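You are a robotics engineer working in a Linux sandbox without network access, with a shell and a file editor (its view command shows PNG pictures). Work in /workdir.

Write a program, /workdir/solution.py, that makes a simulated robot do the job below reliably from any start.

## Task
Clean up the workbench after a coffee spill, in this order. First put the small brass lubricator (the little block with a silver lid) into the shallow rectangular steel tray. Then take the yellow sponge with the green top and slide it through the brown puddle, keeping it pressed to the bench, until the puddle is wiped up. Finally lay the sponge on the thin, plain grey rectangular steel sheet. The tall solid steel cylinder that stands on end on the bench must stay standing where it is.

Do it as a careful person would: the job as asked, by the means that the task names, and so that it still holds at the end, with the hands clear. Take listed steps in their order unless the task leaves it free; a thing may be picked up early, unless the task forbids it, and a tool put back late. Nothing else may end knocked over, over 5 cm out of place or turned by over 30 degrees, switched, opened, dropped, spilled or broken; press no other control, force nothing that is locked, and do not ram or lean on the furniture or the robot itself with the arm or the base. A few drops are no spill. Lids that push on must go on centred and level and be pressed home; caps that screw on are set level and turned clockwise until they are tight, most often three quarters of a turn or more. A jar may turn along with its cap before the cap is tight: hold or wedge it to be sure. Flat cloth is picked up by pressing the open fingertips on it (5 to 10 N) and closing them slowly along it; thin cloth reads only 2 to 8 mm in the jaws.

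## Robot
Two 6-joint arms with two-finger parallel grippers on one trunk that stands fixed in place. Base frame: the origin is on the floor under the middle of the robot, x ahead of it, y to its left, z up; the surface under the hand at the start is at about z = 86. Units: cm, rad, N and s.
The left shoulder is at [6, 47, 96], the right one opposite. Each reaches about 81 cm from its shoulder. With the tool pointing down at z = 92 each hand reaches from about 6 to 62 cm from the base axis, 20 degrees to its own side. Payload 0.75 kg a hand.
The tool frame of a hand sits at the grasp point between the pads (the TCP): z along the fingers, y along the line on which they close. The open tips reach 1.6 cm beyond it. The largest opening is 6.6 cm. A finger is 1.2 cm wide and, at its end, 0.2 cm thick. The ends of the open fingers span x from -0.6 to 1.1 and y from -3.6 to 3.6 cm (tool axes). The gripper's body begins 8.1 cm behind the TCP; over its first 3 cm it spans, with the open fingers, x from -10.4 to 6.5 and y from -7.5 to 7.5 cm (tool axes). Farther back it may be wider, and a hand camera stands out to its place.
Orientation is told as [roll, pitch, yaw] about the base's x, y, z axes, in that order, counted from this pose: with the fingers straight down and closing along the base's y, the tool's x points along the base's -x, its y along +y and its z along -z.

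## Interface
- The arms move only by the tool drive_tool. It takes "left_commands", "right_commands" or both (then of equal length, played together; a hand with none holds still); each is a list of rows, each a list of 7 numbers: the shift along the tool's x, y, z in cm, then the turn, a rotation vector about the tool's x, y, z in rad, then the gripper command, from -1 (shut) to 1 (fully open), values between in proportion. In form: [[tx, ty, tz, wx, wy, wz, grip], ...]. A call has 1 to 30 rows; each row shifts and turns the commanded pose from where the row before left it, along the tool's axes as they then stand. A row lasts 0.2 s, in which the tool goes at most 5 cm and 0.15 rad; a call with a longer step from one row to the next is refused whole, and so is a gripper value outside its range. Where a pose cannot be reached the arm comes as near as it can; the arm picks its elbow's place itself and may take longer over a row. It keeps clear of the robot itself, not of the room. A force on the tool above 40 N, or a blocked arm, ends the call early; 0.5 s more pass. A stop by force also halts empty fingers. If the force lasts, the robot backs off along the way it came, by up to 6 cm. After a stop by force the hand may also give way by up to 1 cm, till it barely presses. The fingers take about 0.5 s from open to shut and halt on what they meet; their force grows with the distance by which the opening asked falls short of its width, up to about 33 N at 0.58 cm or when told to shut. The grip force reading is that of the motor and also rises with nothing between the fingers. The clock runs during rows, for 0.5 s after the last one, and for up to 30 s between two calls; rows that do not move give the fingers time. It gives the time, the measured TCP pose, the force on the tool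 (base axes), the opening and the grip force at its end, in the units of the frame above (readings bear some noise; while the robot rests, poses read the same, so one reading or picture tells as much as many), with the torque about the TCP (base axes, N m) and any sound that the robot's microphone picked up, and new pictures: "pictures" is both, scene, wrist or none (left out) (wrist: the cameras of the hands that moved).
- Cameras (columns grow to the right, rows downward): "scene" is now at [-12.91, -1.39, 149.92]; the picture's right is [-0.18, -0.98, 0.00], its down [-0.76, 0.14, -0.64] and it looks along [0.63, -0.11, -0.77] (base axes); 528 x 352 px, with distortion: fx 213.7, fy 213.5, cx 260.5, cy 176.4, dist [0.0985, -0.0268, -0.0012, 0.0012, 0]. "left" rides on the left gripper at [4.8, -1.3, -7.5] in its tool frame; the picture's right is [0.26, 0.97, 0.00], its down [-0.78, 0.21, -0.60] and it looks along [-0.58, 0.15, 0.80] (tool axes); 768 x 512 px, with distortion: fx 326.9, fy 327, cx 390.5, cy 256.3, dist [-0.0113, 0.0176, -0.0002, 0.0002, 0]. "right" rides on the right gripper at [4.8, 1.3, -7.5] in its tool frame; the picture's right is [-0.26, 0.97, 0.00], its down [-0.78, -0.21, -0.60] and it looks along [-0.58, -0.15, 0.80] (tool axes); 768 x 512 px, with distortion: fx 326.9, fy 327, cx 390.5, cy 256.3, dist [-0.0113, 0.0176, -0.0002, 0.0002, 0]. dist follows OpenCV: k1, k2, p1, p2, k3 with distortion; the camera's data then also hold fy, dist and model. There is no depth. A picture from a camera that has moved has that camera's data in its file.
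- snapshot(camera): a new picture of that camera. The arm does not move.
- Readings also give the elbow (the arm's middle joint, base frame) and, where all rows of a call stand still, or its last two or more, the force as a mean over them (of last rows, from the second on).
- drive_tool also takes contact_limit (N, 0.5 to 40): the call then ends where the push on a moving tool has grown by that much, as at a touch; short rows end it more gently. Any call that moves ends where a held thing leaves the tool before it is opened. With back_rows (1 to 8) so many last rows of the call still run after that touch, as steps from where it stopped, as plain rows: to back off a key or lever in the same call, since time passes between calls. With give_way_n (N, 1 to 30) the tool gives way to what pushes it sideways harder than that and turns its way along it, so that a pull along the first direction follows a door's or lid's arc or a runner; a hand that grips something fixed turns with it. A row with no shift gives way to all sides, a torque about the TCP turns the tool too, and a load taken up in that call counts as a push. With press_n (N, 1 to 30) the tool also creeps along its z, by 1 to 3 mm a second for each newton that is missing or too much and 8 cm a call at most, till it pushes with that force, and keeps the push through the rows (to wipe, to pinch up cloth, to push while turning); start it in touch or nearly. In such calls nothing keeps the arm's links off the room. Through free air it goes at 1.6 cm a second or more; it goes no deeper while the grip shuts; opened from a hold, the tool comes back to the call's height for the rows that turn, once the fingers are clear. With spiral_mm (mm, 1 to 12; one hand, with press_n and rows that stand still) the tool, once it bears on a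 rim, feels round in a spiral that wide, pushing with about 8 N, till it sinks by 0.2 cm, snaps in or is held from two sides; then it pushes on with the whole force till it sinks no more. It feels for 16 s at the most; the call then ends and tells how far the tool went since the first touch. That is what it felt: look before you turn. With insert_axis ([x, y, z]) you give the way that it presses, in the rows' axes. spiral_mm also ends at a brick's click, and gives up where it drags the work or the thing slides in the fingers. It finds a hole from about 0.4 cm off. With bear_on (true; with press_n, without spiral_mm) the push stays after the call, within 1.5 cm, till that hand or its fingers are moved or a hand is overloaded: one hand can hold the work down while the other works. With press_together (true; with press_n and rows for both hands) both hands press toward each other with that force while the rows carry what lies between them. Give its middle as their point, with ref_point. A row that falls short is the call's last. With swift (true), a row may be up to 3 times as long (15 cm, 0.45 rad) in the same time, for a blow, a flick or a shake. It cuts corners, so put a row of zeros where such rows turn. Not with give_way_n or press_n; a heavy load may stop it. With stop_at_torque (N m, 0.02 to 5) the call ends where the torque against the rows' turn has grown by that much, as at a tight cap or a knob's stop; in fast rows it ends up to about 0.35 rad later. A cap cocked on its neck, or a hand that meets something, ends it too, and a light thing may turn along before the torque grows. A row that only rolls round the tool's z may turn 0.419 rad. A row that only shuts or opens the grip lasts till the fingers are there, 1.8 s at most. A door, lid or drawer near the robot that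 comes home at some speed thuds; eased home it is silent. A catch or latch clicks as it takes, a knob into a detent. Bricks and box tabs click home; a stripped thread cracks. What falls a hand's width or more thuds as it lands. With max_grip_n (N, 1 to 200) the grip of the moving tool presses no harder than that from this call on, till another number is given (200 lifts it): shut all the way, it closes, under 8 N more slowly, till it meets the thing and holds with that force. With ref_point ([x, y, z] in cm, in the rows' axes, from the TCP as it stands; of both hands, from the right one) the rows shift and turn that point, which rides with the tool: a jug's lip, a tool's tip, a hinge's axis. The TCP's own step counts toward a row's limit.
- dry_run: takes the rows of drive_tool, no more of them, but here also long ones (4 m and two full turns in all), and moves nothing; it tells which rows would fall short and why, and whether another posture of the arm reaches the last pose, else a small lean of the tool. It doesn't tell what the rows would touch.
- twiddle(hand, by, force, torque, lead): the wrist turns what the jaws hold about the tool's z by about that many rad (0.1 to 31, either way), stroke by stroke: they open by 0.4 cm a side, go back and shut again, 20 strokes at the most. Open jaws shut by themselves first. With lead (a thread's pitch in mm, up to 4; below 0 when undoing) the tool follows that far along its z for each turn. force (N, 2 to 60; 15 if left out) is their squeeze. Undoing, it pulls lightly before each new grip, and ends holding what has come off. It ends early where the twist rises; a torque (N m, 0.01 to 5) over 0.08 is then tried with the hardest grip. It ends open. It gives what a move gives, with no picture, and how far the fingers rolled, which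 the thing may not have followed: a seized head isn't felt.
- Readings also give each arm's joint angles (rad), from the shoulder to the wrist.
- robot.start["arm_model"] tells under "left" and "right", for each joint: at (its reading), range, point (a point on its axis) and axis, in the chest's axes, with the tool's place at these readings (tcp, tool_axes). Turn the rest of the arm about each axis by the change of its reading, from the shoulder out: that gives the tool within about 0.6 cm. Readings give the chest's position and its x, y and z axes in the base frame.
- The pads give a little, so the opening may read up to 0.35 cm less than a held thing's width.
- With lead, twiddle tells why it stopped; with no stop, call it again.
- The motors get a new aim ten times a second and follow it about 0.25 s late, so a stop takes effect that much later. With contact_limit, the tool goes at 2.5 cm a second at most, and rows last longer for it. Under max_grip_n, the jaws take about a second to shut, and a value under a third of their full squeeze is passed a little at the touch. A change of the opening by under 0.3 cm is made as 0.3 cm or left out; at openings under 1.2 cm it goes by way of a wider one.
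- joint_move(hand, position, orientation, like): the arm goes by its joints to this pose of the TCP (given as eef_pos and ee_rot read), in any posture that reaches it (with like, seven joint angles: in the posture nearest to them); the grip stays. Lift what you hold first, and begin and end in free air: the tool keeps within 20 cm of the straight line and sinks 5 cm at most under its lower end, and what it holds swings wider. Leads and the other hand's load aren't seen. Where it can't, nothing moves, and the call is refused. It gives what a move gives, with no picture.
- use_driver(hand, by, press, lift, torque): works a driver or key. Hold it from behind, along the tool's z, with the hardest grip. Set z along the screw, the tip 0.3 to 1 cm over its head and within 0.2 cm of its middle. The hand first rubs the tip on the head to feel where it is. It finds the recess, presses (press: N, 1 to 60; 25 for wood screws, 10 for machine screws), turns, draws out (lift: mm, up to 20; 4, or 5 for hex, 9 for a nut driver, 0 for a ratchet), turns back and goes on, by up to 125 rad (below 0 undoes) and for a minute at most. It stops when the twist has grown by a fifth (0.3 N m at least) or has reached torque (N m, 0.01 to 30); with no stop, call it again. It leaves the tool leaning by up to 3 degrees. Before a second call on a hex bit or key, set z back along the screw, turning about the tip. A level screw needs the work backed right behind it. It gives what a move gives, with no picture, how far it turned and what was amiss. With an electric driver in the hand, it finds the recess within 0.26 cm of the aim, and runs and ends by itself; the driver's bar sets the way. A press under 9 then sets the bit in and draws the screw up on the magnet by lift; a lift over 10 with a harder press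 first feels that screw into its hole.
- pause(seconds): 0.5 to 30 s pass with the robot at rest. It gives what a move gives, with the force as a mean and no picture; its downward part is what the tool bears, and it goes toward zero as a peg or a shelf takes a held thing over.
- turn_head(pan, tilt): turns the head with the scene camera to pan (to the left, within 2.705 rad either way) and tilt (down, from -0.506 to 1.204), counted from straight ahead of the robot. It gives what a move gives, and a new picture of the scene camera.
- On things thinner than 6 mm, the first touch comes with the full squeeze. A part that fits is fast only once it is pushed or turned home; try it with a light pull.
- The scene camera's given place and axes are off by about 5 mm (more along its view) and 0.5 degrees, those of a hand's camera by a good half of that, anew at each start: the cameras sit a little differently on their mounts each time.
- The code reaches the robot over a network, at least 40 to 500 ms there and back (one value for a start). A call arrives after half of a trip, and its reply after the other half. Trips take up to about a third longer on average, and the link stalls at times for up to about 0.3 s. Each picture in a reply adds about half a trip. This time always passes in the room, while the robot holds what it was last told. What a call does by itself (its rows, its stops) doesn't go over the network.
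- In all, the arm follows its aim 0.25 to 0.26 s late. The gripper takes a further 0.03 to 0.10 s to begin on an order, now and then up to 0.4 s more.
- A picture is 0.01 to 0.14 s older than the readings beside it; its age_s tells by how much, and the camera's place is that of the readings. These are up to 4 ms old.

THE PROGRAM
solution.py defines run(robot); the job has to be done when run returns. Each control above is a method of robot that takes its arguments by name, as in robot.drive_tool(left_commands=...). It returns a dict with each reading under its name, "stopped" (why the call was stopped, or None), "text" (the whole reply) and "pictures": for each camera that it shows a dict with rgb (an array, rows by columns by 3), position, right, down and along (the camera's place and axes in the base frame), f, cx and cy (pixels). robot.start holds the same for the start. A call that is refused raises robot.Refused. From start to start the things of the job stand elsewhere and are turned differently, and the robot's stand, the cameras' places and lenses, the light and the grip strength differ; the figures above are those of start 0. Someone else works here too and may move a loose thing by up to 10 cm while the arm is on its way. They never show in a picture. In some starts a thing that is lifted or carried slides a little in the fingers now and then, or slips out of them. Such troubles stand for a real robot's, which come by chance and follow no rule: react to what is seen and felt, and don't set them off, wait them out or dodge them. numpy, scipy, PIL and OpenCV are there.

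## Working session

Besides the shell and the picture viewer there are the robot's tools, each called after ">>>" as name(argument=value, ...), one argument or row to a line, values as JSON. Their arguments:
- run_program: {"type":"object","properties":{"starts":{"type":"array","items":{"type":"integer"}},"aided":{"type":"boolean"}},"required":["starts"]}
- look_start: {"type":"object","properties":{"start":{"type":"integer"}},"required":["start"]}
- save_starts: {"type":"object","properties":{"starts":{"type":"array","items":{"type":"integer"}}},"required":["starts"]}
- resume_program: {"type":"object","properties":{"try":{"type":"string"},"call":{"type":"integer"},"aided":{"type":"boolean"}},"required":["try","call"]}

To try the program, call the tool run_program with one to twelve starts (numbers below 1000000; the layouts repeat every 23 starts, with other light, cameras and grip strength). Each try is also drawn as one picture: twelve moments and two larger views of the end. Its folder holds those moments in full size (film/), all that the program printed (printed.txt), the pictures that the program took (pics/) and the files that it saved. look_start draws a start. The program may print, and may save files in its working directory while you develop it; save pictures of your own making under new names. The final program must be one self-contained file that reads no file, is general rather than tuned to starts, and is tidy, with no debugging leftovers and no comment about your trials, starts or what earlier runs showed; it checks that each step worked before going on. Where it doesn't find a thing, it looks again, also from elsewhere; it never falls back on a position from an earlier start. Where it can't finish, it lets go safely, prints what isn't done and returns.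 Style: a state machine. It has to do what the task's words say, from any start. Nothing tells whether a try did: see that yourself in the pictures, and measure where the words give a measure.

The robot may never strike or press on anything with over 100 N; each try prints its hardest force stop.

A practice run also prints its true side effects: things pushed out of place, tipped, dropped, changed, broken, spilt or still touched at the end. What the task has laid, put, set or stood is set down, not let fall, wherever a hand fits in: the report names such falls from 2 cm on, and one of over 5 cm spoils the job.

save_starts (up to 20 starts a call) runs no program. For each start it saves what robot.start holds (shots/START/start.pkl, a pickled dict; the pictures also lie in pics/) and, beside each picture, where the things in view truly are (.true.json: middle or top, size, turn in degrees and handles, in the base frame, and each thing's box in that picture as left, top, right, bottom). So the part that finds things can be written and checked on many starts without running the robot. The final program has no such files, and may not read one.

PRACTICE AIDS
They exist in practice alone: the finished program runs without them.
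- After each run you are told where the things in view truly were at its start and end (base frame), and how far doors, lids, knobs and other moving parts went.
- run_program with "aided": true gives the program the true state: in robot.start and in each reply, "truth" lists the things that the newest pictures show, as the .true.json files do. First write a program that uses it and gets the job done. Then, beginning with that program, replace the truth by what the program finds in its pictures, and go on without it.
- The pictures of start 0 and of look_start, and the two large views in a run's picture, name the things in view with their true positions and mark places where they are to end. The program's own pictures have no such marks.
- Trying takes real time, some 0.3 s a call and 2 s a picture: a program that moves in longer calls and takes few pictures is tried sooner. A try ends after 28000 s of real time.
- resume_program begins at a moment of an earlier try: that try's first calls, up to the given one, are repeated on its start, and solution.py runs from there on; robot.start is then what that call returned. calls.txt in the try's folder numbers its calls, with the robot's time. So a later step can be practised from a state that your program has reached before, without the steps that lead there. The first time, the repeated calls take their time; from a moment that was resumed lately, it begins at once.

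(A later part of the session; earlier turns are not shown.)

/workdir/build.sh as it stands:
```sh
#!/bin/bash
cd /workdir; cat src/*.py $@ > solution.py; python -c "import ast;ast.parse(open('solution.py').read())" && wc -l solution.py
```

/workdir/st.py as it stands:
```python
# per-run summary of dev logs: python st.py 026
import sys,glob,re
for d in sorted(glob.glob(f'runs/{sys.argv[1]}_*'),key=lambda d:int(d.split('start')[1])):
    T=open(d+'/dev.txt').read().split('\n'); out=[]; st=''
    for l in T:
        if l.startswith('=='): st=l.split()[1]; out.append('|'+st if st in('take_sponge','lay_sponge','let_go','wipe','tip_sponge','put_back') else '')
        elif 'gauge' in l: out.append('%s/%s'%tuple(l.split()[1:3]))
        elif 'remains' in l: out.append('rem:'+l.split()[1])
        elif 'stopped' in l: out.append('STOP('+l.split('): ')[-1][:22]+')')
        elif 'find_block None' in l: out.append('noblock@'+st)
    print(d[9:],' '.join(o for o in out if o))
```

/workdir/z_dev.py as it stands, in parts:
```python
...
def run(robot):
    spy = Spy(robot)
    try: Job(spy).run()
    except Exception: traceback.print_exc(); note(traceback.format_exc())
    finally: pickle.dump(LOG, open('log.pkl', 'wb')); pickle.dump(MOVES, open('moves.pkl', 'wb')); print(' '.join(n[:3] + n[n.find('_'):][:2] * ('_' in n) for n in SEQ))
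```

>>> run_program(
  starts=[15,48,49,52,54,58,59,61],
  aided=true,
)

```text
start 15: the program ran to its end; ended at 7 s after 2 calls; force stops 0; side effects: sponge was laid on the spill, not wiped over it; picture: runs/026_start15/film.png
truly, at the start (base frame, cm): brass lubricator middle [32.4, -24.1, 87.5], turned -165.0 degrees; steel parts tray middle [64.6, -29.1, 87.1], turned 176.0 degrees; sponge middle [36.0, 22.2, 87.6]; steel tender panel middle [55.0, 9.0, 86.1], turned -90.0 degrees; steel billet middle [46.3, -40.0, 93.0], turned -2.0 degrees; 15 mm spanner middle [52.0, -9.5, 86.4], turned -88.0 degrees; sanding block middle [55.5, 24.5, 87.5], turned -2.0 degrees; new change gear middle [65.0, -15.0, 86.6], turned -90.0 degrees; oily eccentric middle [68.0, 7.0, 86.8], turned -40.0 degrees
truly, at the end (base frame, cm): brass lubricator middle [32.4, -24.1, 87.5], turned -165.0 degrees; steel parts tray middle [64.6, -29.1, 87.1], turned 176.0 degrees; sponge middle [36.0, 22.2, 87.6]; steel tender panel middle [55.0, 9.0, 86.1], turned -90.0 degrees; steel billet middle [46.3, -40.0, 93.0], turned -2.0 degrees; hammer middle [51.5, 61.0, 87.6], turned -88.0 degrees; mesh rig crank middle [61.0, -49.1, 90.0], turned to 0.0 degrees (shut 0.0, open 360.0); bronze bush middle [63.0, 42.0, 88.2], slid to 0.0 (shut 0.0, open 1.3); gear with a started bush middle [63.0, 42.0, 87.0], turned -90.0 degrees; spoke's cross strip middle [63.0, 54.0, 86.4], turned to 0.0 degrees (shut 0.0, open 360.0); spoke with an unset rivet middle [63.0, 54.0, 86.5], turned -85.0 degrees; sanding block middle [55.5, 24.5, 87.5], turned -2.0 degrees; bronze bush middle [63.0, 33.0, 88.2], slid to 0.0 (shut 0.0, open 1.3); drilled steel strake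 middle [55.2, 70.8, 86.4], turned -88.0 degrees; gear with a started bush middle [63.0, 33.0, 87.0], turned -90.0 degrees; drilled steel strake middle [58.6, 71.4, 86.4], turned -90.0 degrees
truly, parts that move: bronze bush slides from 0 (shut) to 13 (open) mm: 0 at the start, 0 to 0 on the way, 0 at the end; spoke's cross strip turns from 0 (shut) to 360 (open) degrees: 0 at the start, 0 to 0 on the way, 0 at the end; mesh rig crank turns from 0 (shut) to 360 (open) degrees: 0 at the start, 0 to 0 on the way, 0 at the end
Traceback (most recent call last):
  File "solution.py", line 1388, in run
    try: Job(spy).run()
         ~~~~~~~~~~~~^^
  File "solution.py", line 974, in run
    state = state()
  File "solution.py", line 1346, in g
    note(f'== {name} #{self.robot.n} t={self.robot.t:.0f}'); STATE[0] = name; SEQ.append(name); return f(self)
                                                                                                       ~^^^^^^
  File "solution.py", line 1138, in survey
    self.park()
    ~~~~~~~~~^^
  File "solution.py", line 1014, in park
    hand.travel(self.room, rest, BENCH + 8)
    ~~~~~~~~~~~^^^^^^^^^^^^^^^^^^^^^^^^^^^^
  File "solution.py", line 771, in travel
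    self.follow(self.route(room, goal, cruise, 3.5))
    ~~~~~~~~~~~^^^^^^^^^^^^^^^^^^^^^^^^^^^^^^^^^^^^^
  File "solution.py", line 748, in follow
    self.drive(steps)
    ~~~~~~~~~~^^^^^^^
  File "solution.py", line 1356, in drive
    try: return _drive(self, aims, *a, **k)
                ~~~~~~^^^^^^^^^^^^^^^^^^^^^
  File "solution.py", line 728, in drive
    self.reply = self.robot.drive_tool(**{self.name + "_commands": rows[first:first + 30]}, pictures="none",
                 ~~~~~~~~~~~~~~~~~~~~~^^^^^^^^^^^^^^^^^^^^^^^^^^^^^^^^^^^^^^^^^^^^^^^^^^^^^^^^^^^^^^^^^^^^^^
  File "solution.py", line 1340, in g
    note(f"  #{s.n} t={s.t:.1f} {h[0]} n={len(kw[h+'_commands'])} p={np.array(r[h+'_eef_pos'])} F={r[h+'_wrist_force']} w={r[h+'_gripper_width']} gf={r[h+'_grasp_force']}", *[(t['centre'], t['top_z']) for t in r.get('truth') or [] if t['name'] == ('sponge' if h == 'left' else 'brass lubricator')], r['stopped'] or '', [l for l in r['text'].split('\n') if 'sound' in l or 'short' in l] or '')
                                                                                                                                                                                             ~^^^^^^^^^
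KeyError: 'top_z'
sur

start 48: the program ran to its end; ended at 7 s after 2 calls; force stops 0; side effects: sponge was laid on the spill, not wiped over it; picture: runs/026_start48/film.png
truly, at the start (base frame, cm): brass lubricator middle [36.3, -16.3, 87.5], turned 15.0 degrees; steel parts tray middle [57.4, -32.7, 87.1], turned 40.0 degrees; sponge middle [44.1, 19.7, 87.6]; steel tender panel middle [57.1, 10.1, 86.1], turned 92.0 degrees; steel billet middle [46.7, -49.4, 93.0], turned -120.0 degrees; 15 mm spanner middle [57.0, -9.5, 86.4], turned -88.0 degrees; sanding block middle [60.5, 24.5, 87.5], turned -2.0 degrees
truly, at the end (base frame, cm): brass lubricator middle [36.3, -16.3, 87.5], turned 15.0 degrees; steel parts tray middle [57.4, -32.7, 87.1], turned 40.0 degrees; sponge middle [44.1, 19.7, 87.6]; steel tender panel middle [57.1, 10.1, 86.1], turned 92.0 degrees; steel billet middle [46.7, -49.4, 93.0], turned -120.0 degrees; hammer middle [56.5, 61.0, 87.6], turned -88.0 degrees; mesh rig crank middle [66.0, -49.1, 90.0], turned to 0.0 degrees (shut 0.0, open 360.0); bronze bush middle [68.0, 42.0, 88.2], slid to 0.0 (shut 0.0, open 1.3); sanding block middle [60.5, 24.5, 87.5], turned -2.0 degrees; gear with a started bush middle [68.0, 42.0, 87.0], turned -90.0 degrees
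truly, parts that move: bronze bush slides from 0 (shut) to 13 (open) mm: 0 at the start, 0 to 0 on the way, 0 at the end; mesh rig crank turns from 0 (shut) to 360 (open) degrees: 0 at the start, 0 to 0 on the way, 0 at the end
Traceback (most recent call last):
  File "solution.py", line 1388, in run
    try: Job(spy).run()
         ~~~~~~~~~~~~^^
  File "solution.py", line 974, in run
    state = state()
  File "solution.py", line 1346, in g
    note(f'== {name} #{self.robot.n} t={self.robot.t:.0f}'); STATE[0] = name; SEQ.append(name); return f(self)
                                                                                                       ~^^^^^^
  File "solution.py", line 1138, in survey
    self.park()
    ~~~~~~~~~^^
  File "solution.py", line 1014, in park
    hand.travel(self.room, rest, BENCH + 8)
    ~~~~~~~~~~~^^^^^^^^^^^^^^^^^^^^^^^^^^^^
  File "solution.py", line 771, in travel
    self.follow(self.route(room, goal, cruise, 3.5))
    ~~~~~~~~~~~^^^^^^^^^^^^^^^^^^^^^^^^^^^^^^^^^^^^^
  File "solution.py", line 748, in follow
    self.drive(steps)
    ~~~~~~~~~~^^^^^^^
  File "solution.py", line 1356, in drive
    try: return _drive(self, aims, *a, **k)
                ~~~~~~^^^^^^^^^^^^^^^^^^^^^
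  File "solution.py", line 728, in drive
    self.reply = self.robot.drive_tool(**{self.name + "_commands": rows[first:first + 30]}, pictures="none",
                 ~~~~~~~~~~~~~~~~~~~~~^^^^^^^^^^^^^^^^^^^^^^^^^^^^^^^^^^^^^^^^^^^^^^^^^^^^^^^^^^^^^^^^^^^^^^
  File "solution.py", line 1340, in g
    note(f"  #{s.n} t={s.t:.1f} {h[0]} n={len(kw[h+'_commands'])} p={np.array(r[h+'_eef_pos'])} F={r[h+'_wrist_force']} w={r[h+'_gripper_width']} gf={r[h+'_grasp_force']}", *[(t['centre'], t['top_z']) for t in r.get('truth') or [] if t['name'] == ('sponge' if h == 'left' else 'brass lubricator')], r['stopped'] or '', [l for l in r['text'].split('\n') if 'sound' in l or 'short' in l] or '')
                                                                                                                                                                                             ~^^^^^^^^^
KeyError: 'top_z'
sur

start 49: the program ran to its end; ended at 7 s after 2 calls; force stops 0; side effects: sponge was laid on the spill, not wiped over it; picture: runs/026_start49/film.png
truly, at the start (base frame, cm): brass lubricator middle [35.3, -12.0, 87.5], turned -34.0 degrees; steel parts tray middle [59.5, -31.8, 87.1], turned 53.0 degrees; sponge middle [29.0, 8.6, 87.6]; steel tender panel middle [51.3, 13.1, 86.1], turned 4.0 degrees; steel billet middle [46.4, -49.7, 93.0], turned 176.0 degrees; 15 mm spanner middle [52.0, -9.5, 86.4], turned -88.0 degrees; new change gear middle [65.0, -15.0, 86.6], turned -90.0 degrees; sanding block middle [55.5, 24.5, 87.5], turned -2.0 degrees; mesh rig crank middle [61.0, -49.1, 90.0], turned to 0.0 degrees (shut 0.0, open 360.0); top tool chest drawer middle [41.6, -34.0, 66.5], slid to 0.0 (shut 0.0, open 37.5); oily eccentric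 middle [68.0, 7.0, 86.8], turned -40.0 degrees; thin slide block middle [71.0, -40.0, 86.5], turned -86.0 degrees
truly, at the end (base frame, cm): brass lubricator middle [35.3, -12.0, 87.5], turned -34.0 degrees; steel parts tray middle [59.5, -31.8, 87.1], turned 53.0 degrees; sponge middle [29.0, 8.6, 87.6]; steel tender panel middle [51.3, 13.1, 86.1], turned 4.0 degrees; steel billet middle [46.4, -49.7, 93.0], turned 176.0 degrees; hammer middle [51.5, 61.0, 87.6], turned -88.0 degrees; mesh rig crank middle [61.0, -49.1, 90.0], turned to 0.0 degrees (shut 0.0, open 360.0); bronze bush middle [63.0, 42.0, 88.2], slid to 0.0 (shut 0.0, open 1.3); gear with a started bush middle [63.0, 42.0, 87.0], turned -90.0 degrees; spoke's cross strip middle [63.0, 54.0, 86.4], turned to 0.0 degrees (shut 0.0, open 360.0); spoke with an unset rivet middle [63.0, 54.0, 86.5], turned -85.0 degrees; sanding block middle [55.5, 24.5, 87.5], turned -2.0 degrees; drilled steel strake middle [55.2, 70.8, 86.4], turned -88.0 degrees; bronze bush middle [63.0, 33.0, 88.2], slid to 0.0 (shut 0.0, open 1.3); gear with a started bush middle [63.0, 33.0, 87.0], turned -90.0 degrees; drilled steel strake middle [58.6, 71.4, 86.4], turned -90.0 degrees
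truly, parts that move: mesh rig crank turns from 0 (shut) to 360 (open) degrees: 0 at the start, 0 to 0 on the way, 0 at the end; top tool chest drawer slides from 0 (shut) to 375 (open) mm: 0 at the start, 0 to 0 on the way, 0 at the end; spoke's cross strip turns from 0 (shut) to 360 (open) degrees: 0 at the start, 0 to 0 on the way, 0 at the end; bronze bush slides from 0 (shut) to 13 (open) mm: 0 at the start, 0 to 0 on the way, 0 at the end
Traceback (most recent call last):
  File "solution.py", line 1388, in run
    try: Job(spy).run()
         ~~~~~~~~~~~~^^
  File "solution.py", line 974, in run
    state = state()
  File "solution.py", line 1346, in g
    note(f'== {name} #{self.robot.n} t={self.robot.t:.0f}'); STATE[0] = name; SEQ.append(name); return f(self)
                                                                                                       ~^^^^^^
  File "solution.py", line 1138, in survey
    self.park()
    ~~~~~~~~~^^
  File "solution.py", line 1014, in park
    hand.travel(self.room, rest, BENCH + 8)
    ~~~~~~~~~~~^^^^^^^^^^^^^^^^^^^^^^^^^^^^
  File "solution.py", line 771, in travel
    self.follow(self.route(room, goal, cruise, 3.5))
    ~~~~~~~~~~~^^^^^^^^^^^^^^^^^^^^^^^^^^^^^^^^^^^^^
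  File "solution.py", line 748, in follow
    self.drive(steps)
    ~~~~~~~~~~^^^^^^^
  File "solution.py", line 1356, in drive
    try: return _drive(self, aims, *a, **k)
                ~~~~~~^^^^^^^^^^^^^^^^^^^^^
  File "solution.py", line 728, in drive
    self.reply = self.robot.drive_tool(**{self.name + "_commands": rows[first:first + 30]}, pictures="none",
                 ~~~~~~~~~~~~~~~~~~~~~^^^^^^^^^^^^^^^^^^^^^^^^^^^^^^^^^^^^^^^^^^^^^^^^^^^^^^^^^^^^^^^^^^^^^^
  File "solution.py", line 1340, in g
    note(f"  #{s.n} t={s.t:.1f} {h[0]} n={len(kw[h+'_commands'])} p={np.array(r[h+'_eef_pos'])} F={r[h+'_wrist_force']} w={r[h+'_gripper_width']} gf={r[h+'_grasp_force']}", *[(t['centre'], t['top_z']) for t in r.get('truth') or [] if t['name'] == ('sponge' if h == 'left' else 'brass lubricator')], r['stopped'] or '', [l for l in r['text'].split('\n') if 'sound' in l or 'short' in l] or '')
                                                                                                                                                                                             ~^^^^^^^^^
KeyError: 'top_z'
sur

start 52: the program ran to its end; ended at 7 s after 2 calls; force stops 0; side effects: sponge was laid on the spill, not wiped over it; picture: runs/026_start52/film.png
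truly, at the start (base frame, cm): brass lubricator middle [30.6, -5.3, 87.5], turned 14.0 degrees; steel parts tray middle [44.8, -25.9, 87.1], turned -11.0 degrees; sponge middle [34.6, 31.0, 87.6]; steel tender panel middle [56.9, 21.2, 86.1], turned 85.0 degrees; steel billet middle [43.7, -38.1, 93.0], turned 138.0 degrees; 15 mm spanner middle [52.0, 0.5, 86.4], turned -88.0 degrees; new change gear middle [65.0, -5.0, 86.6], turned -90.0 degrees; mesh rig crank middle [61.0, -39.1, 90.0], turned to 0.0 degrees (shut 0.0, open 360.0); sanding block middle [55.5, 34.5, 87.5], turned -2.0 degrees; top tool chest drawer middle [41.6, -24.0, 66.5], slid to 0.0 (shut 0.0, open 37.5)
truly, at the end (base frame, cm): brass lubricator middle [30.6, -5.3, 87.5], turned 14.0 degrees; steel parts tray middle [44.8, -25.9, 87.1], turned -11.0 degrees; sponge middle [34.6, 31.0, 87.6]; steel tender panel middle [56.9, 21.2, 86.1], turned 85.0 degrees; steel billet middle [43.7, -38.1, 93.0], turned 138.0 degrees; hammer middle [51.5, 71.0, 87.6], turned -88.0 degrees; sanding block middle [55.5, 34.5, 87.5], turned -2.0 degrees; mesh rig crank middle [61.0, -39.1, 90.0], turned to 0.0 degrees (shut 0.0, open 360.0); bronze bush middle [63.0, 43.0, 88.2], slid to 0.0 (shut 0.0, open 1.3); bronze bush middle [63.0, 52.0, 88.2], slid to 0.0 (shut 0.0, open 1.3); gear with a started bush middle [63.0, 43.0, 87.0], turned -90.0 degrees; gear with a started bush middle [63.0, 52.0, 87.0], turned -90.0 degrees; ink pad middle [41.0, -80.0, 86.8], turned -90.0 degrees; spoke's cross strip middle [63.0, 64.0, 86.4], turned to 0.0 degrees (shut 0.0, open 360.0); spoke with an unset rivet middle [63.0, 64.0, 86.5], turned -85.0 degrees
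truly, parts that move: mesh rig crank turns from 0 (shut) to 360 (open) degrees: 0 at the start, 0 to 0 on the way, 0 at the end; top tool chest drawer slides from 0 (shut) to 375 (open) mm: 0 at the start, 0 to 0 on the way, 0 at the end; bronze bush slides from 0 (shut) to 13 (open) mm: 0 at the start, 0 to 0 on the way, 0 at the end; spoke's cross strip turns from 0 (shut) to 360 (open) degrees: 0 at the start, 0 to 0 on the way, 0 at the end
Traceback (most recent call last):
  File "solution.py", line 1388, in run
    try: Job(spy).run()
         ~~~~~~~~~~~~^^
  File "solution.py", line 974, in run
    state = state()
  File "solution.py", line 1346, in g
    note(f'== {name} #{self.robot.n} t={self.robot.t:.0f}'); STATE[0] = name; SEQ.append(name); return f(self)
                                                                                                       ~^^^^^^
  File "solution.py", line 1138, in survey
    self.park()
    ~~~~~~~~~^^
  File "solution.py", line 1014, in park
    hand.travel(self.room, rest, BENCH + 8)
    ~~~~~~~~~~~^^^^^^^^^^^^^^^^^^^^^^^^^^^^
  File "solution.py", line 771, in travel
    self.follow(self.route(room, goal, cruise, 3.5))
    ~~~~~~~~~~~^^^^^^^^^^^^^^^^^^^^^^^^^^^^^^^^^^^^^
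  File "solution.py", line 748, in follow
    self.drive(steps)
    ~~~~~~~~~~^^^^^^^
  File "solution.py", line 1356, in drive
    try: return _drive(self, aims, *a, **k)
                ~~~~~~^^^^^^^^^^^^^^^^^^^^^
  File "solution.py", line 728, in drive
    self.reply = self.robot.drive_tool(**{self.name + "_commands": rows[first:first + 30]}, pictures="none",
                 ~~~~~~~~~~~~~~~~~~~~~^^^^^^^^^^^^^^^^^^^^^^^^^^^^^^^^^^^^^^^^^^^^^^^^^^^^^^^^^^^^^^^^^^^^^^
  File "solution.py", line 1340, in g
    note(f"  #{s.n} t={s.t:.1f} {h[0]} n={len(kw[h+'_commands'])} p={np.array(r[h+'_eef_pos'])} F={r[h+'_wrist_force']} w={r[h+'_gripper_width']} gf={r[h+'_grasp_force']}", *[(t['centre'], t['top_z']) for t in r.get('truth') or [] if t['name'] == ('sponge' if h == 'left' else 'brass lubricator')], r['stopped'] or '', [l for l in r['text'].split('\n') if 'sound' in l or 'short' in l] or '')
                                                                                                                                                                                             ~^^^^^^^^^
KeyError: 'top_z'
sur

start 54: the program ran to its end; ended at 7 s after 2 calls; force stops 0; side effects: sponge was laid on the spill, not wiped over it; picture: runs/026_start54/film.png
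truly, at the start (base frame, cm): brass lubricator middle [34.8, -4.4, 87.5], turned 23.0 degrees; steel parts tray middle [45.1, -29.0, 87.1], turned -127.0 degrees; sponge middle [41.9, 22.0, 87.6]; steel tender panel middle [55.0, 14.0, 86.1], turned -90.0 degrees; steel billet middle [58.9, -35.4, 93.0], turned 89.0 degrees; 15 mm spanner middle [52.0, -4.5, 86.4], turned -88.0 degrees; new change gear middle [65.0, -10.0, 86.6], turned -90.0 degrees; sanding block middle [55.5, 29.5, 87.5], turned -2.0 degrees; top tool chest drawer middle [41.6, -29.0, 66.5], slid to 0.0 (shut 0.0, open 37.5)
truly, at the end (base frame, cm): brass lubricator middle [34.8, -4.4, 87.5], turned 23.0 degrees; steel parts tray middle [45.1, -29.0, 87.1], turned -127.0 degrees; sponge middle [41.9, 22.0, 87.6]; steel tender panel middle [55.0, 14.0, 86.1], turned -90.0 degrees; steel billet middle [58.9, -35.4, 93.0], turned 89.0 degrees; hammer middle [51.5, 66.0, 87.6], turned -88.0 degrees; mesh rig crank middle [61.0, -44.1, 90.0], turned to 0.0 degrees (shut 0.0, open 360.0); sanding block middle [55.5, 29.5, 87.5], turned -2.0 degrees; bronze bush middle [63.0, 47.0, 88.2], slid to 0.0 (shut 0.0, open 1.3); gear with a started bush middle [63.0, 47.0, 87.0], turned -90.0 degrees; bronze bush middle [63.0, 38.0, 88.2], slid to 0.0 (shut 0.0, open 1.3); gear with a started bush middle [63.0, 38.0, 87.0], turned -90.0 degrees; spoke's cross strip middle [63.0, 59.0, 86.4], turned to 0.0 degrees (shut 0.0, open 360.0); spoke with an unset rivet middle [63.0, 59.0, 86.5], turned -85.0 degrees
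truly, parts that move: top tool chest drawer slides from 0 (shut) to 375 (open) mm: 0 at the start, 0 to 0 on the way, 0 at the end; bronze bush slides from 0 (shut) to 13 (open) mm: 0 at the start, 0 to 0 on the way, 0 at the end; spoke's cross strip turns from 0 (shut) to 360 (open) degrees: 0 at the start, 0 to 0 on the way, 0 at the end; mesh rig crank turns from 0 (shut) to 360 (open) degrees: 0 at the start, 0 to 0 on the way, 0 at the end
Traceback (most recent call last):
  File "solution.py", line 1388, in run
    try: Job(spy).run()
         ~~~~~~~~~~~~^^
  File "solution.py", line 974, in run
    state = state()
  File "solution.py", line 1346, in g
    note(f'== {name} #{self.robot.n} t={self.robot.t:.0f}'); STATE[0] = name; SEQ.append(name); return f(self)
                                                                                                       ~^^^^^^
  File "solution.py", line 1138, in survey
    self.park()
    ~~~~~~~~~^^
  File "solution.py", line 1014, in park
    hand.travel(self.room, rest, BENCH + 8)
    ~~~~~~~~~~~^^^^^^^^^^^^^^^^^^^^^^^^^^^^
  File "solution.py", line 771, in travel
    self.follow(self.route(room, goal, cruise, 3.5))
    ~~~~~~~~~~~^^^^^^^^^^^^^^^^^^^^^^^^^^^^^^^^^^^^^
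  File "solution.py", line 748, in follow
    self.drive(steps)
    ~~~~~~~~~~^^^^^^^
  File "solution.py", line 1356, in drive
    try: return _drive(self, aims, *a, **k)
                ~~~~~~^^^^^^^^^^^^^^^^^^^^^
  File "solution.py", line 728, in drive
    self.reply = self.robot.drive_tool(**{self.name + "_commands": rows[first:first + 30]}, pictures="none",
                 ~~~~~~~~~~~~~~~~~~~~~^^^^^^^^^^^^^^^^^^^^^^^^^^^^^^^^^^^^^^^^^^^^^^^^^^^^^^^^^^^^^^^^^^^^^^
  File "solution.py", line 1340, in g
    note(f"  #{s.n} t={s.t:.1f} {h[0]} n={len(kw[h+'_commands'])} p={np.array(r[h+'_eef_pos'])} F={r[h+'_wrist_force']} w={r[h+'_gripper_width']} gf={r[h+'_grasp_force']}", *[(t['centre'], t['top_z']) for t in r.get('truth') or [] if t['name'] == ('sponge' if h == 'left' else 'brass lubricator')], r['stopped'] or '', [l for l in r['text'].split('\n') if 'sound' in l or 'short' in l] or '')
                                                                                                                                                                                             ~^^^^^^^^^
KeyError: 'top_z'
sur

start 58: the program ran to its end; ended at 7 s after 2 calls; force stops 0; side effects: sponge was laid on the spill, not wiped over it; picture: runs/026_start58/film.png
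truly, at the start (base frame, cm): brass lubricator middle [31.5, -2.4, 87.5], turned 71.0 degrees; steel parts tray middle [58.9, -30.0, 87.1], turned -117.0 degrees; sponge middle [28.3, 30.8, 87.6]; steel tender panel middle [53.5, 13.8, 86.1], turned 3.0 degrees; steel billet middle [35.9, -47.9, 93.0], turned -72.0 degrees; sanding block middle [55.5, 29.5, 87.5], turned -2.0 degrees; 15 mm spanner middle [52.0, -4.5, 86.4], turned -88.0 degrees; oily eccentric middle [68.0, 12.0, 86.8], turned -40.0 degrees; sooty clack valve middle [68.4, 21.2, 87.8], turned -60.0 degrees; bronze bush middle [63.0, 38.0, 88.2], slid to 0.0 (shut 0.0, open 1.3); gear with a started bush middle [63.0, 38.0, 87.0], turned -90.0 degrees; new change gear middle [65.0, -10.0, 86.6], turned -90.0 degrees
truly, at the end (base frame, cm): brass lubricator middle [31.5, -2.4, 87.5], turned 71.0 degrees; steel parts tray middle [58.9, -30.0, 87.1], turned -117.0 degrees; sponge middle [28.3, 30.8, 87.6]; steel tender panel middle [53.5, 13.8, 86.1], turned 3.0 degrees; steel billet middle [35.9, -47.9, 93.0], turned -72.0 degrees; hammer middle [51.5, 66.0, 87.6], turned -88.0 degrees; mesh rig crank middle [61.0, -44.1, 90.0], turned to 0.0 degrees (shut 0.0, open 360.0); sanding block middle [55.5, 29.5, 87.5], turned -2.0 degrees; bronze bush middle [63.0, 47.0, 88.2], slid to 0.0 (shut 0.0, open 1.3); gear with a started bush middle [63.0, 47.0, 87.0], turned -90.0 degrees; bronze bush middle [63.0, 38.0, 88.2], slid to 0.0 (shut 0.0, open 1.3); gear with a started bush middle [63.0, 38.0, 87.0], turned -90.0 degrees; spoke's cross strip middle [63.0, 59.0, 86.4], turned to 0.0 degrees (shut 0.0, open 360.0); spoke with an unset rivet middle [63.0, 59.0, 86.5], turned -85.0 degrees
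truly, parts that move: bronze bush slides from 0 (shut) to 13 (open) mm: 0 at the start, 0 to 0 on the way, 0 at the end; spoke's cross strip turns from 0 (shut) to 360 (open) degrees: 0 at the start, 0 to 0 on the way, 0 at the end; mesh rig crank turns from 0 (shut) to 360 (open) degrees: 0 at the start, 0 to 0 on the way, 0 at the end
Traceback (most recent call last):
  File "solution.py", line 1388, in run
    try: Job(spy).run()
         ~~~~~~~~~~~~^^
  File "solution.py", line 974, in run
    state = state()
  File "solution.py", line 1346, in g
    note(f'== {name} #{self.robot.n} t={self.robot.t:.0f}'); STATE[0] = name; SEQ.append(name); return f(self)
                                                                                                       ~^^^^^^
  File "solution.py", line 1138, in survey
    self.park()
    ~~~~~~~~~^^
  File "solution.py", line 1014, in park
    hand.travel(self.room, rest, BENCH + 8)
    ~~~~~~~~~~~^^^^^^^^^^^^^^^^^^^^^^^^^^^^
  File "solution.py", line 771, in travel
    self.follow(self.route(room, goal, cruise, 3.5))
    ~~~~~~~~~~~^^^^^^^^^^^^^^^^^^^^^^^^^^^^^^^^^^^^^
  File "solution.py", line 748, in follow
    self.drive(steps)
    ~~~~~~~~~~^^^^^^^
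  File "solution.py", line 1356, in drive
    try: return _drive(self, aims, *a, **k)
                ~~~~~~^^^^^^^^^^^^^^^^^^^^^
  File "solution.py", line 728, in drive
    self.reply = self.robot.drive_tool(**{self.name + "_commands": rows[first:first + 30]}, pictures="none",
                 ~~~~~~~~~~~~~~~~~~~~~^^^^^^^^^^^^^^^^^^^^^^^^^^^^^^^^^^^^^^^^^^^^^^^^^^^^^^^^^^^^^^^^^^^^^^
  File "solution.py", line 1340, in g
    note(f"  #{s.n} t={s.t:.1f} {h[0]} n={len(kw[h+'_commands'])} p={np.array(r[h+'_eef_pos'])} F={r[h+'_wrist_force']} w={r[h+'_gripper_width']} gf={r[h+'_grasp_force']}", *[(t['centre'], t['top_z']) for t in r.get('truth') or [] if t['name'] == ('sponge' if h == 'left' else 'brass lubricator')], r['stopped'] or '', [l for l in r['text'].split('\n') if 'sound' in l or 'short' in l] or '')
                                                                                                                                                                                             ~^^^^^^^^^
KeyError: 'top_z'
sur

start 59: the program ran to its end; ended at 7 s after 2 calls; force stops 0; side effects: sponge was laid on the spill, not wiped over it; picture: runs/026_start59/film.png
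truly, at the start (base frame, cm): brass lubricator middle [41.6, -4.1, 87.5], turned -158.0 degrees; steel parts tray middle [58.8, -23.7, 87.1], turned 16.0 degrees; sponge middle [30.1, 14.9, 87.6]; steel tender panel middle [55.0, 14.0, 86.1], turned -90.0 degrees; steel billet middle [34.3, -30.1, 93.0], turned -117.0 degrees; 15 mm spanner middle [52.0, -4.5, 86.4], turned -88.0 degrees; new change gear middle [65.0, -10.0, 86.6], turned -90.0 degrees; sanding block middle [55.5, 29.5, 87.5], turned -2.0 degrees; top tool chest drawer middle [41.6, -29.0, 66.5], slid to 0.0 (shut 0.0, open 37.5); mesh rig crank middle [61.0, -44.1, 90.0], turned to 0.0 degrees (shut 0.0, open 360.0)
truly, at the end (base frame, cm): brass lubricator middle [41.6, -4.1, 87.5], turned -158.0 degrees; steel parts tray middle [58.8, -23.7, 87.1], turned 16.0 degrees; sponge middle [30.1, 14.9, 87.6]; steel tender panel middle [55.0, 14.0, 86.1], turned -90.0 degrees; steel billet middle [34.3, -30.1, 93.0], turned -117.0 degrees; hammer middle [51.5, 66.0, 87.6], turned -88.0 degrees; mesh rig crank middle [61.0, -44.1, 90.0], turned to 0.0 degrees (shut 0.0, open 360.0); sanding block middle [55.5, 29.5, 87.5], turned -2.0 degrees; bronze bush middle [63.0, 47.0, 88.2], slid to 0.0 (shut 0.0, open 1.3); gear with a started bush middle [63.0, 47.0, 87.0], turned -90.0 degrees; bronze bush middle [63.0, 38.0, 88.2], slid to 0.0 (shut 0.0, open 1.3); gear with a started bush middle [63.0, 38.0, 87.0], turned -90.0 degrees; spoke's cross strip middle [63.0, 59.0, 86.4], turned to 0.0 degrees (shut 0.0, open 360.0); spoke with an unset rivet middle [63.0, 59.0, 86.5], turned -85.0 degrees
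truly, parts that move: top tool chest drawer slides from 0 (shut) to 375 (open) mm: 0 at the start, 0 to 0 on the way, 0 at the end; mesh rig crank turns from 0 (shut) to 360 (open) degrees: 0 at the start, 0 to 0 on the way, 0 at the end; bronze bush slides from 0 (shut) to 13 (open) mm: 0 at the start, 0 to 0 on the way, 0 at the end; spoke's cross strip turns from 0 (shut) to 360 (open) degrees: 0 at the start, 0 to 0 on the way, 0 at the end
Traceback (most recent call last):
  File "solution.py", line 1388, in run
    try: Job(spy).run()
         ~~~~~~~~~~~~^^
  File "solution.py", line 974, in run
    state = state()
  File "solution.py", line 1346, in g
    note(f'== {name} #{self.robot.n} t={self.robot.t:.0f}'); STATE[0] = name; SEQ.append(name); return f(self)
                                                                                                       ~^^^^^^
  File "solution.py", line 1138, in survey
    self.park()
    ~~~~~~~~~^^
  File "solution.py", line 1014, in park
    hand.travel(self.room, rest, BENCH + 8)
    ~~~~~~~~~~~^^^^^^^^^^^^^^^^^^^^^^^^^^^^
  File "solution.py", line 771, in travel
    self.follow(self.route(room, goal, cruise, 3.5))
    ~~~~~~~~~~~^^^^^^^^^^^^^^^^^^^^^^^^^^^^^^^^^^^^^
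  File "solution.py", line 748, in follow
    self.drive(steps)
    ~~~~~~~~~~^^^^^^^
  File "solution.py", line 1356, in drive
    try: return _drive(self, aims, *a, **k)
                ~~~~~~^^^^^^^^^^^^^^^^^^^^^
  File "solution.py", line 728, in drive
    self.reply = self.robot.drive_tool(**{self.name + "_commands": rows[first:first + 30]}, pictures="none",
                 ~~~~~~~~~~~~~~~~~~~~~^^^^^^^^^^^^^^^^^^^^^^^^^^^^^^^^^^^^^^^^^^^^^^^^^^^^^^^^^^^^^^^^^^^^^^
  File "solution.py", line 1340, in g
    note(f"  #{s.n} t={s.t:.1f} {h[0]} n={len(kw[h+'_commands'])} p={np.array(r[h+'_eef_pos'])} F={r[h+'_wrist_force']} w={r[h+'_gripper_width']} gf={r[h+'_grasp_force']}", *[(t['centre'], t['top_z']) for t in r.get('truth') or [] if t['name'] == ('sponge' if h == 'left' else 'brass lubricator')], r['stopped'] or '', [l for l in r['text'].split('\n') if 'sound' in l or 'short' in l] or '')
                                                                                                                                                                                             ~^^^^^^^^^
KeyError: 'top_z'
sur

start 61: the program ran to its end; ended at 6 s after 2 calls; force stops 0; side effects: sponge was laid on the spill, not wiped over it; picture: runs/026_start61/film.png
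truly, at the start (base frame, cm): brass lubricator middle [32.4, -24.1, 87.5], turned -165.0 degrees; steel parts tray middle [64.6, -29.1, 87.1], turned 176.0 degrees; sponge middle [36.0, 22.2, 87.6]; steel tender panel middle [55.0, 9.0, 86.1], turned -90.0 degrees; steel billet middle [46.3, -40.0, 93.0], turned -2.0 degrees; 15 mm spanner middle [52.0, -9.5, 86.4], turned -88.0 degrees; sanding block middle [55.5, 24.5, 87.5], turned -2.0 degrees; oily eccentric middle [68.0, 7.0, 86.8], turned -40.0 degrees
truly, at the end (base frame, cm): brass lubricator middle [32.4, -24.1, 87.5], turned -165.0 degrees; steel parts tray middle [64.6, -29.1, 87.1], turned 176.0 degrees; sponge middle [36.0, 22.2, 87.6]; steel tender panel middle [55.0, 9.0, 86.1], turned -90.0 degrees; steel billet middle [46.3, -40.0, 93.0], turned -2.0 degrees; hammer middle [51.5, 61.0, 87.6], turned -88.0 degrees; mesh rig crank middle [61.0, -49.1, 90.0], turned to 0.0 degrees (shut 0.0, open 360.0); bronze bush middle [63.0, 42.0, 88.2], slid to 0.0 (shut 0.0, open 1.3); gear with a started bush middle [63.0, 42.0, 87.0], turned -90.0 degrees; spoke's cross strip middle [63.0, 54.0, 86.4], turned to 0.0 degrees (shut 0.0, open 360.0); spoke with an unset rivet middle [63.0, 54.0, 86.5], turned -85.0 degrees; sanding block middle [55.5, 24.5, 87.5], turned -2.0 degrees; bronze bush middle [63.0, 33.0, 88.2], slid to 0.0 (shut 0.0, open 1.3); drilled steel strake middle [55.2, 70.8, 86.4], turned -88.0 degrees; gear with a started bush middle [63.0, 33.0, 87.0], turned -90.0 degrees; drilled steel strake middle [58.6, 71.4, 86.4], turned -90.0 degrees
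truly, parts that move: spoke's cross strip turns from 0 (shut) to 360 (open) degrees: 0 at the start, 0 to 0 on the way, 0 at the end; bronze bush slides from 0 (shut) to 13 (open) mm: 0 at the start, 0 to 0 on the way, 0 at the end; mesh rig crank turns from 0 (shut) to 360 (open) degrees: 0 at the start, 0 to 0 on the way, 0 at the end
Traceback (most recent call last):
  File "solution.py", line 1388, in run
    try: Job(spy).run()
         ~~~~~~~~~~~~^^
  File "solution.py", line 974, in run
    state = state()
  File "solution.py", line 1346, in g
    note(f'== {name} #{self.robot.n} t={self.robot.t:.0f}'); STATE[0] = name; SEQ.append(name); return f(self)
                                                                                                       ~^^^^^^
  File "solution.py", line 1138, in survey
    self.park()
    ~~~~~~~~~^^
  File "solution.py", line 1014, in park
    hand.travel(self.room, rest, BENCH + 8)
    ~~~~~~~~~~~^^^^^^^^^^^^^^^^^^^^^^^^^^^^
  File "solution.py", line 771, in travel
    self.follow(self.route(room, goal, cruise, 3.5))
    ~~~~~~~~~~~^^^^^^^^^^^^^^^^^^^^^^^^^^^^^^^^^^^^^
  File "solution.py", line 748, in follow
    self.drive(steps)
    ~~~~~~~~~~^^^^^^^
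  File "solution.py", line 1356, in drive
    try: return _drive(self, aims, *a, **k)
                ~~~~~~^^^^^^^^^^^^^^^^^^^^^
  File "solution.py", line 728, in drive
    self.reply = self.robot.drive_tool(**{self.name + "_commands": rows[first:first + 30]}, pictures="none",
                 ~~~~~~~~~~~~~~~~~~~~~^^^^^^^^^^^^^^^^^^^^^^^^^^^^^^^^^^^^^^^^^^^^^^^^^^^^^^^^^^^^^^^^^^^^^^
  File "solution.py", line 1340, in g
    note(f"  #{s.n} t={s.t:.1f} {h[0]} n={len(kw[h+'_commands'])} p={np.array(r[h+'_eef_pos'])} F={r[h+'_wrist_force']} w={r[h+'_gripper_width']} gf={r[h+'_grasp_force']}", *[(t['centre'], t['top_z']) for t in r.get('truth') or [] if t['name'] == ('sponge' if h == 'left' else 'brass lubricator')], r['stopped'] or '', [l for l in r['text'].split('\n') if 'sound' in l or 'short' in l] or '')
                                                                                                                                                                                             ~^^^^^^^^^
KeyError: 'top_z'
sur
```

```bash
cd /workdir; python st.py 026
```

```text
start15 STOP(    note(f"  #{s.n} t=)
start48 STOP(    note(f"  #{s.n} t=)
start49 STOP(    note(f"  #{s.n} t=)
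start52 STOP(    note(f"  #{s.n} t=)
start54 STOP(    note(f"  #{s.n} t=)
start58 STOP(    note(f"  #{s.n} t=)
start59 STOP(    note(f"  #{s.n} t=)
start61 STOP(    note(f"  #{s.n} t=)
```

```bash
cd /workdir && sed -i "s/(t\['centre'\], t\['top_z'\]) for t in r.get/(t.get('centre'), t.get('top_z')) for t in r.get/; s/except Exception: traceback.print_exc(); note/except Exception: print('CRASH'); note/" z_dev.py && ./build.sh z_dev.py
```

```text
1390 solution.py
```

>>> run_program(
  starts=[61,48],
  aided=true,
)

```text
start 61: the program ran to its end; ended at 235 s after 187 calls; force stops 0; side effects: none; picture: runs/027_start61/film.png
truly, at the start (base frame, cm): brass lubricator middle [32.4, -24.1, 87.5], turned -165.0 degrees; steel parts tray middle [64.6, -29.1, 87.1], turned 176.0 degrees; sponge middle [36.0, 22.2, 87.6]; steel tender panel middle [55.0, 9.0, 86.1], turned -90.0 degrees; steel billet middle [46.3, -40.0, 93.0], turned -2.0 degrees; 15 mm spanner middle [52.0, -9.5, 86.4], turned -88.0 degrees; sanding block middle [55.5, 24.5, 87.5], turned -2.0 degrees; oily eccentric middle [68.0, 7.0, 86.8], turned -40.0 degrees
truly, at the end (base frame, cm): brass lubricator middle [64.6, -29.5, 87.9], turned 106.0 degrees; steel parts tray middle [64.6, -29.1, 87.1], turned 176.0 degrees; sponge middle [54.6, 9.2, 87.9]; steel tender panel middle [54.8, 9.8, 86.1], turned -90.0 degrees; steel billet middle [46.3, -40.0, 93.0], turned -2.0 degrees; hammer middle [51.5, 61.0, 87.6], turned -88.0 degrees; mesh rig crank middle [61.0, -49.1, 90.0], turned to 0.0 degrees (shut 0.0, open 360.0); bronze bush middle [63.0, 42.0, 88.2], slid to 0.0 (shut 0.0, open 1.3); gear with a started bush middle [63.0, 42.0, 87.0], turned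 -90.0 degrees; spoke's cross strip middle [63.0, 54.0, 86.4], turned to 0.0 degrees (shut 0.0, open 360.0); spoke with an unset rivet middle [63.0, 54.0, 86.5], turned -85.0 degrees; sanding block middle [55.5, 24.5, 87.5], turned -2.0 degrees; bronze bush middle [63.0, 33.0, 88.2], slid to 0.0 (shut 0.0, open 1.3); drilled steel strake middle [55.2, 70.8, 86.4], turned -88.0 degrees; gear with a started bush middle [63.0, 33.0, 87.0], turned -90.0 degrees
truly, parts that move: spoke's cross strip turns from 0 (shut) to 360 (open) degrees: 0 at the start, 0 to 0 on the way, 0 at the end; bronze bush slides from 0 (shut) to 13 (open) mm: 0 at the start, 0 to 0 on the way, 0 at the end; mesh rig crank turns from 0 (shut) to 360 (open) degrees: 0 at the start, 0 to 0 on the way, 0 at the end; top tool chest drawer slides from 0 (shut) to 375 (open) mm: 0 at the start, 0 to 0 on the way, 0 at the end; second tool chest drawer slides from 0 (shut) to 375 (open) mm: 0 at the start, 0 to 0 on the way, 0 at the end; pump ram slides from 0 (shut) to 32 (open) mm: 0 at the start, 0 to 0 on the way, 0 at the end; test pump lever turns from 0 (shut) to 40 (open) degrees: -0 at the start, -0 to -0 on the way, -0 at the end; bath timer turns from 0 (shut) to 180 (open) degrees: 0 at the start, 0 to 0 on the way, 0 at the end
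put_block: the right arm stopped: stopped in row 2 (right hand): the held thing left the tool; the commanded pose is now the measured one
put_block: the right arm stopped: stopped in row 1 (right hand): the held thing left the tool; the commanded pose is now the measured one
sur see_b tak_b put_b let_g sur see_b tak_b tak_b put_b let_g sur see_b tak_b put_b sur rev see_s app_s aim_a tak_s wip che_w lay_s sur rev let_g

start 48: the program ran to its end; ended at 209 s after 146 calls; force stops 0; side effects: none; picture: runs/027_start48/film.png
truly, at the start (base frame, cm): brass lubricator middle [36.3, -16.3, 87.5], turned 15.0 degrees; steel parts tray middle [57.4, -32.7, 87.1], turned 40.0 degrees; sponge middle [44.1, 19.7, 87.6]; steel tender panel middle [57.1, 10.1, 86.1], turned 92.0 degrees; steel billet middle [46.7, -49.4, 93.0], turned -120.0 degrees; 15 mm spanner middle [57.0, -9.5, 86.4], turned -88.0 degrees; sanding block middle [60.5, 24.5, 87.5], turned -2.0 degrees
truly, at the end (base frame, cm): brass lubricator middle [57.5, -32.5, 87.9], turned -73.0 degrees; steel parts tray middle [57.4, -32.7, 87.1], turned 40.0 degrees; sponge middle [56.9, 10.6, 87.9]; steel tender panel middle [57.1, 10.1, 86.1], turned 92.0 degrees; steel billet middle [46.7, -49.4, 93.0], turned -120.0 degrees; hammer middle [56.5, 61.0, 87.6], turned -88.0 degrees; mesh rig crank middle [66.0, -49.1, 90.0], turned to 0.0 degrees (shut 0.0, open 360.0); bronze bush middle [68.0, 42.0, 88.2], slid to 0.0 (shut 0.0, open 1.3); sanding block middle [60.5, 24.5, 87.5], turned -2.0 degrees
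truly, parts that move: bronze bush slides from 0 (shut) to 13 (open) mm: 0 at the start, 0 to 0 on the way, 0 at the end; mesh rig crank turns from 0 (shut) to 360 (open) degrees: 0 at the start, 0 to 0 on the way, 0 at the end; top tool chest drawer slides from 0 (shut) to 375 (open) mm: 0 at the start, 0 to 0 on the way, 0 at the end; second tool chest drawer slides from 0 (shut) to 375 (open) mm: 0 at the start, 0 to 0 on the way, 0 at the end; pump ram slides from 0 (shut) to 32 (open) mm: 0 at the start, 0 to 0 on the way, 0 at the end; test pump lever turns from 0 (shut) to 40 (open) degrees: -0 at the start, -0 to -0 on the way, -0 at the end; let-off valve turns from 0 (shut) to 90 (open) degrees: 0 at the start, 0 to 0 on the way, 0 at the end; gauge lifting knob slides from 0 (shut) to 24 (open) mm: -0 at the start, -0 to -0 on the way, -0 at the end
lay_sponge: the sponge is gone
sur see_b tak_b put_b sur rev see_s app_s aim_a tak_s wip che_w lay_s let_g sur rev let_g
```

```bash
cd /workdir; python st.py 027
```

```text
start48 |take_sponge -0.06/0.0 0.31/2.6 1.28/-0.8 |wipe rem:None |lay_sponge |let_go rem:None |let_go
start61 STOP(the held thing left th) |let_go STOP(the held thing left th) |let_go |take_sponge 0.07/0.6 0.04/0.5 -0.02/0.6 |wipe rem:None |lay_sponge 6.27/-1.6 rem:None |let_go
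```

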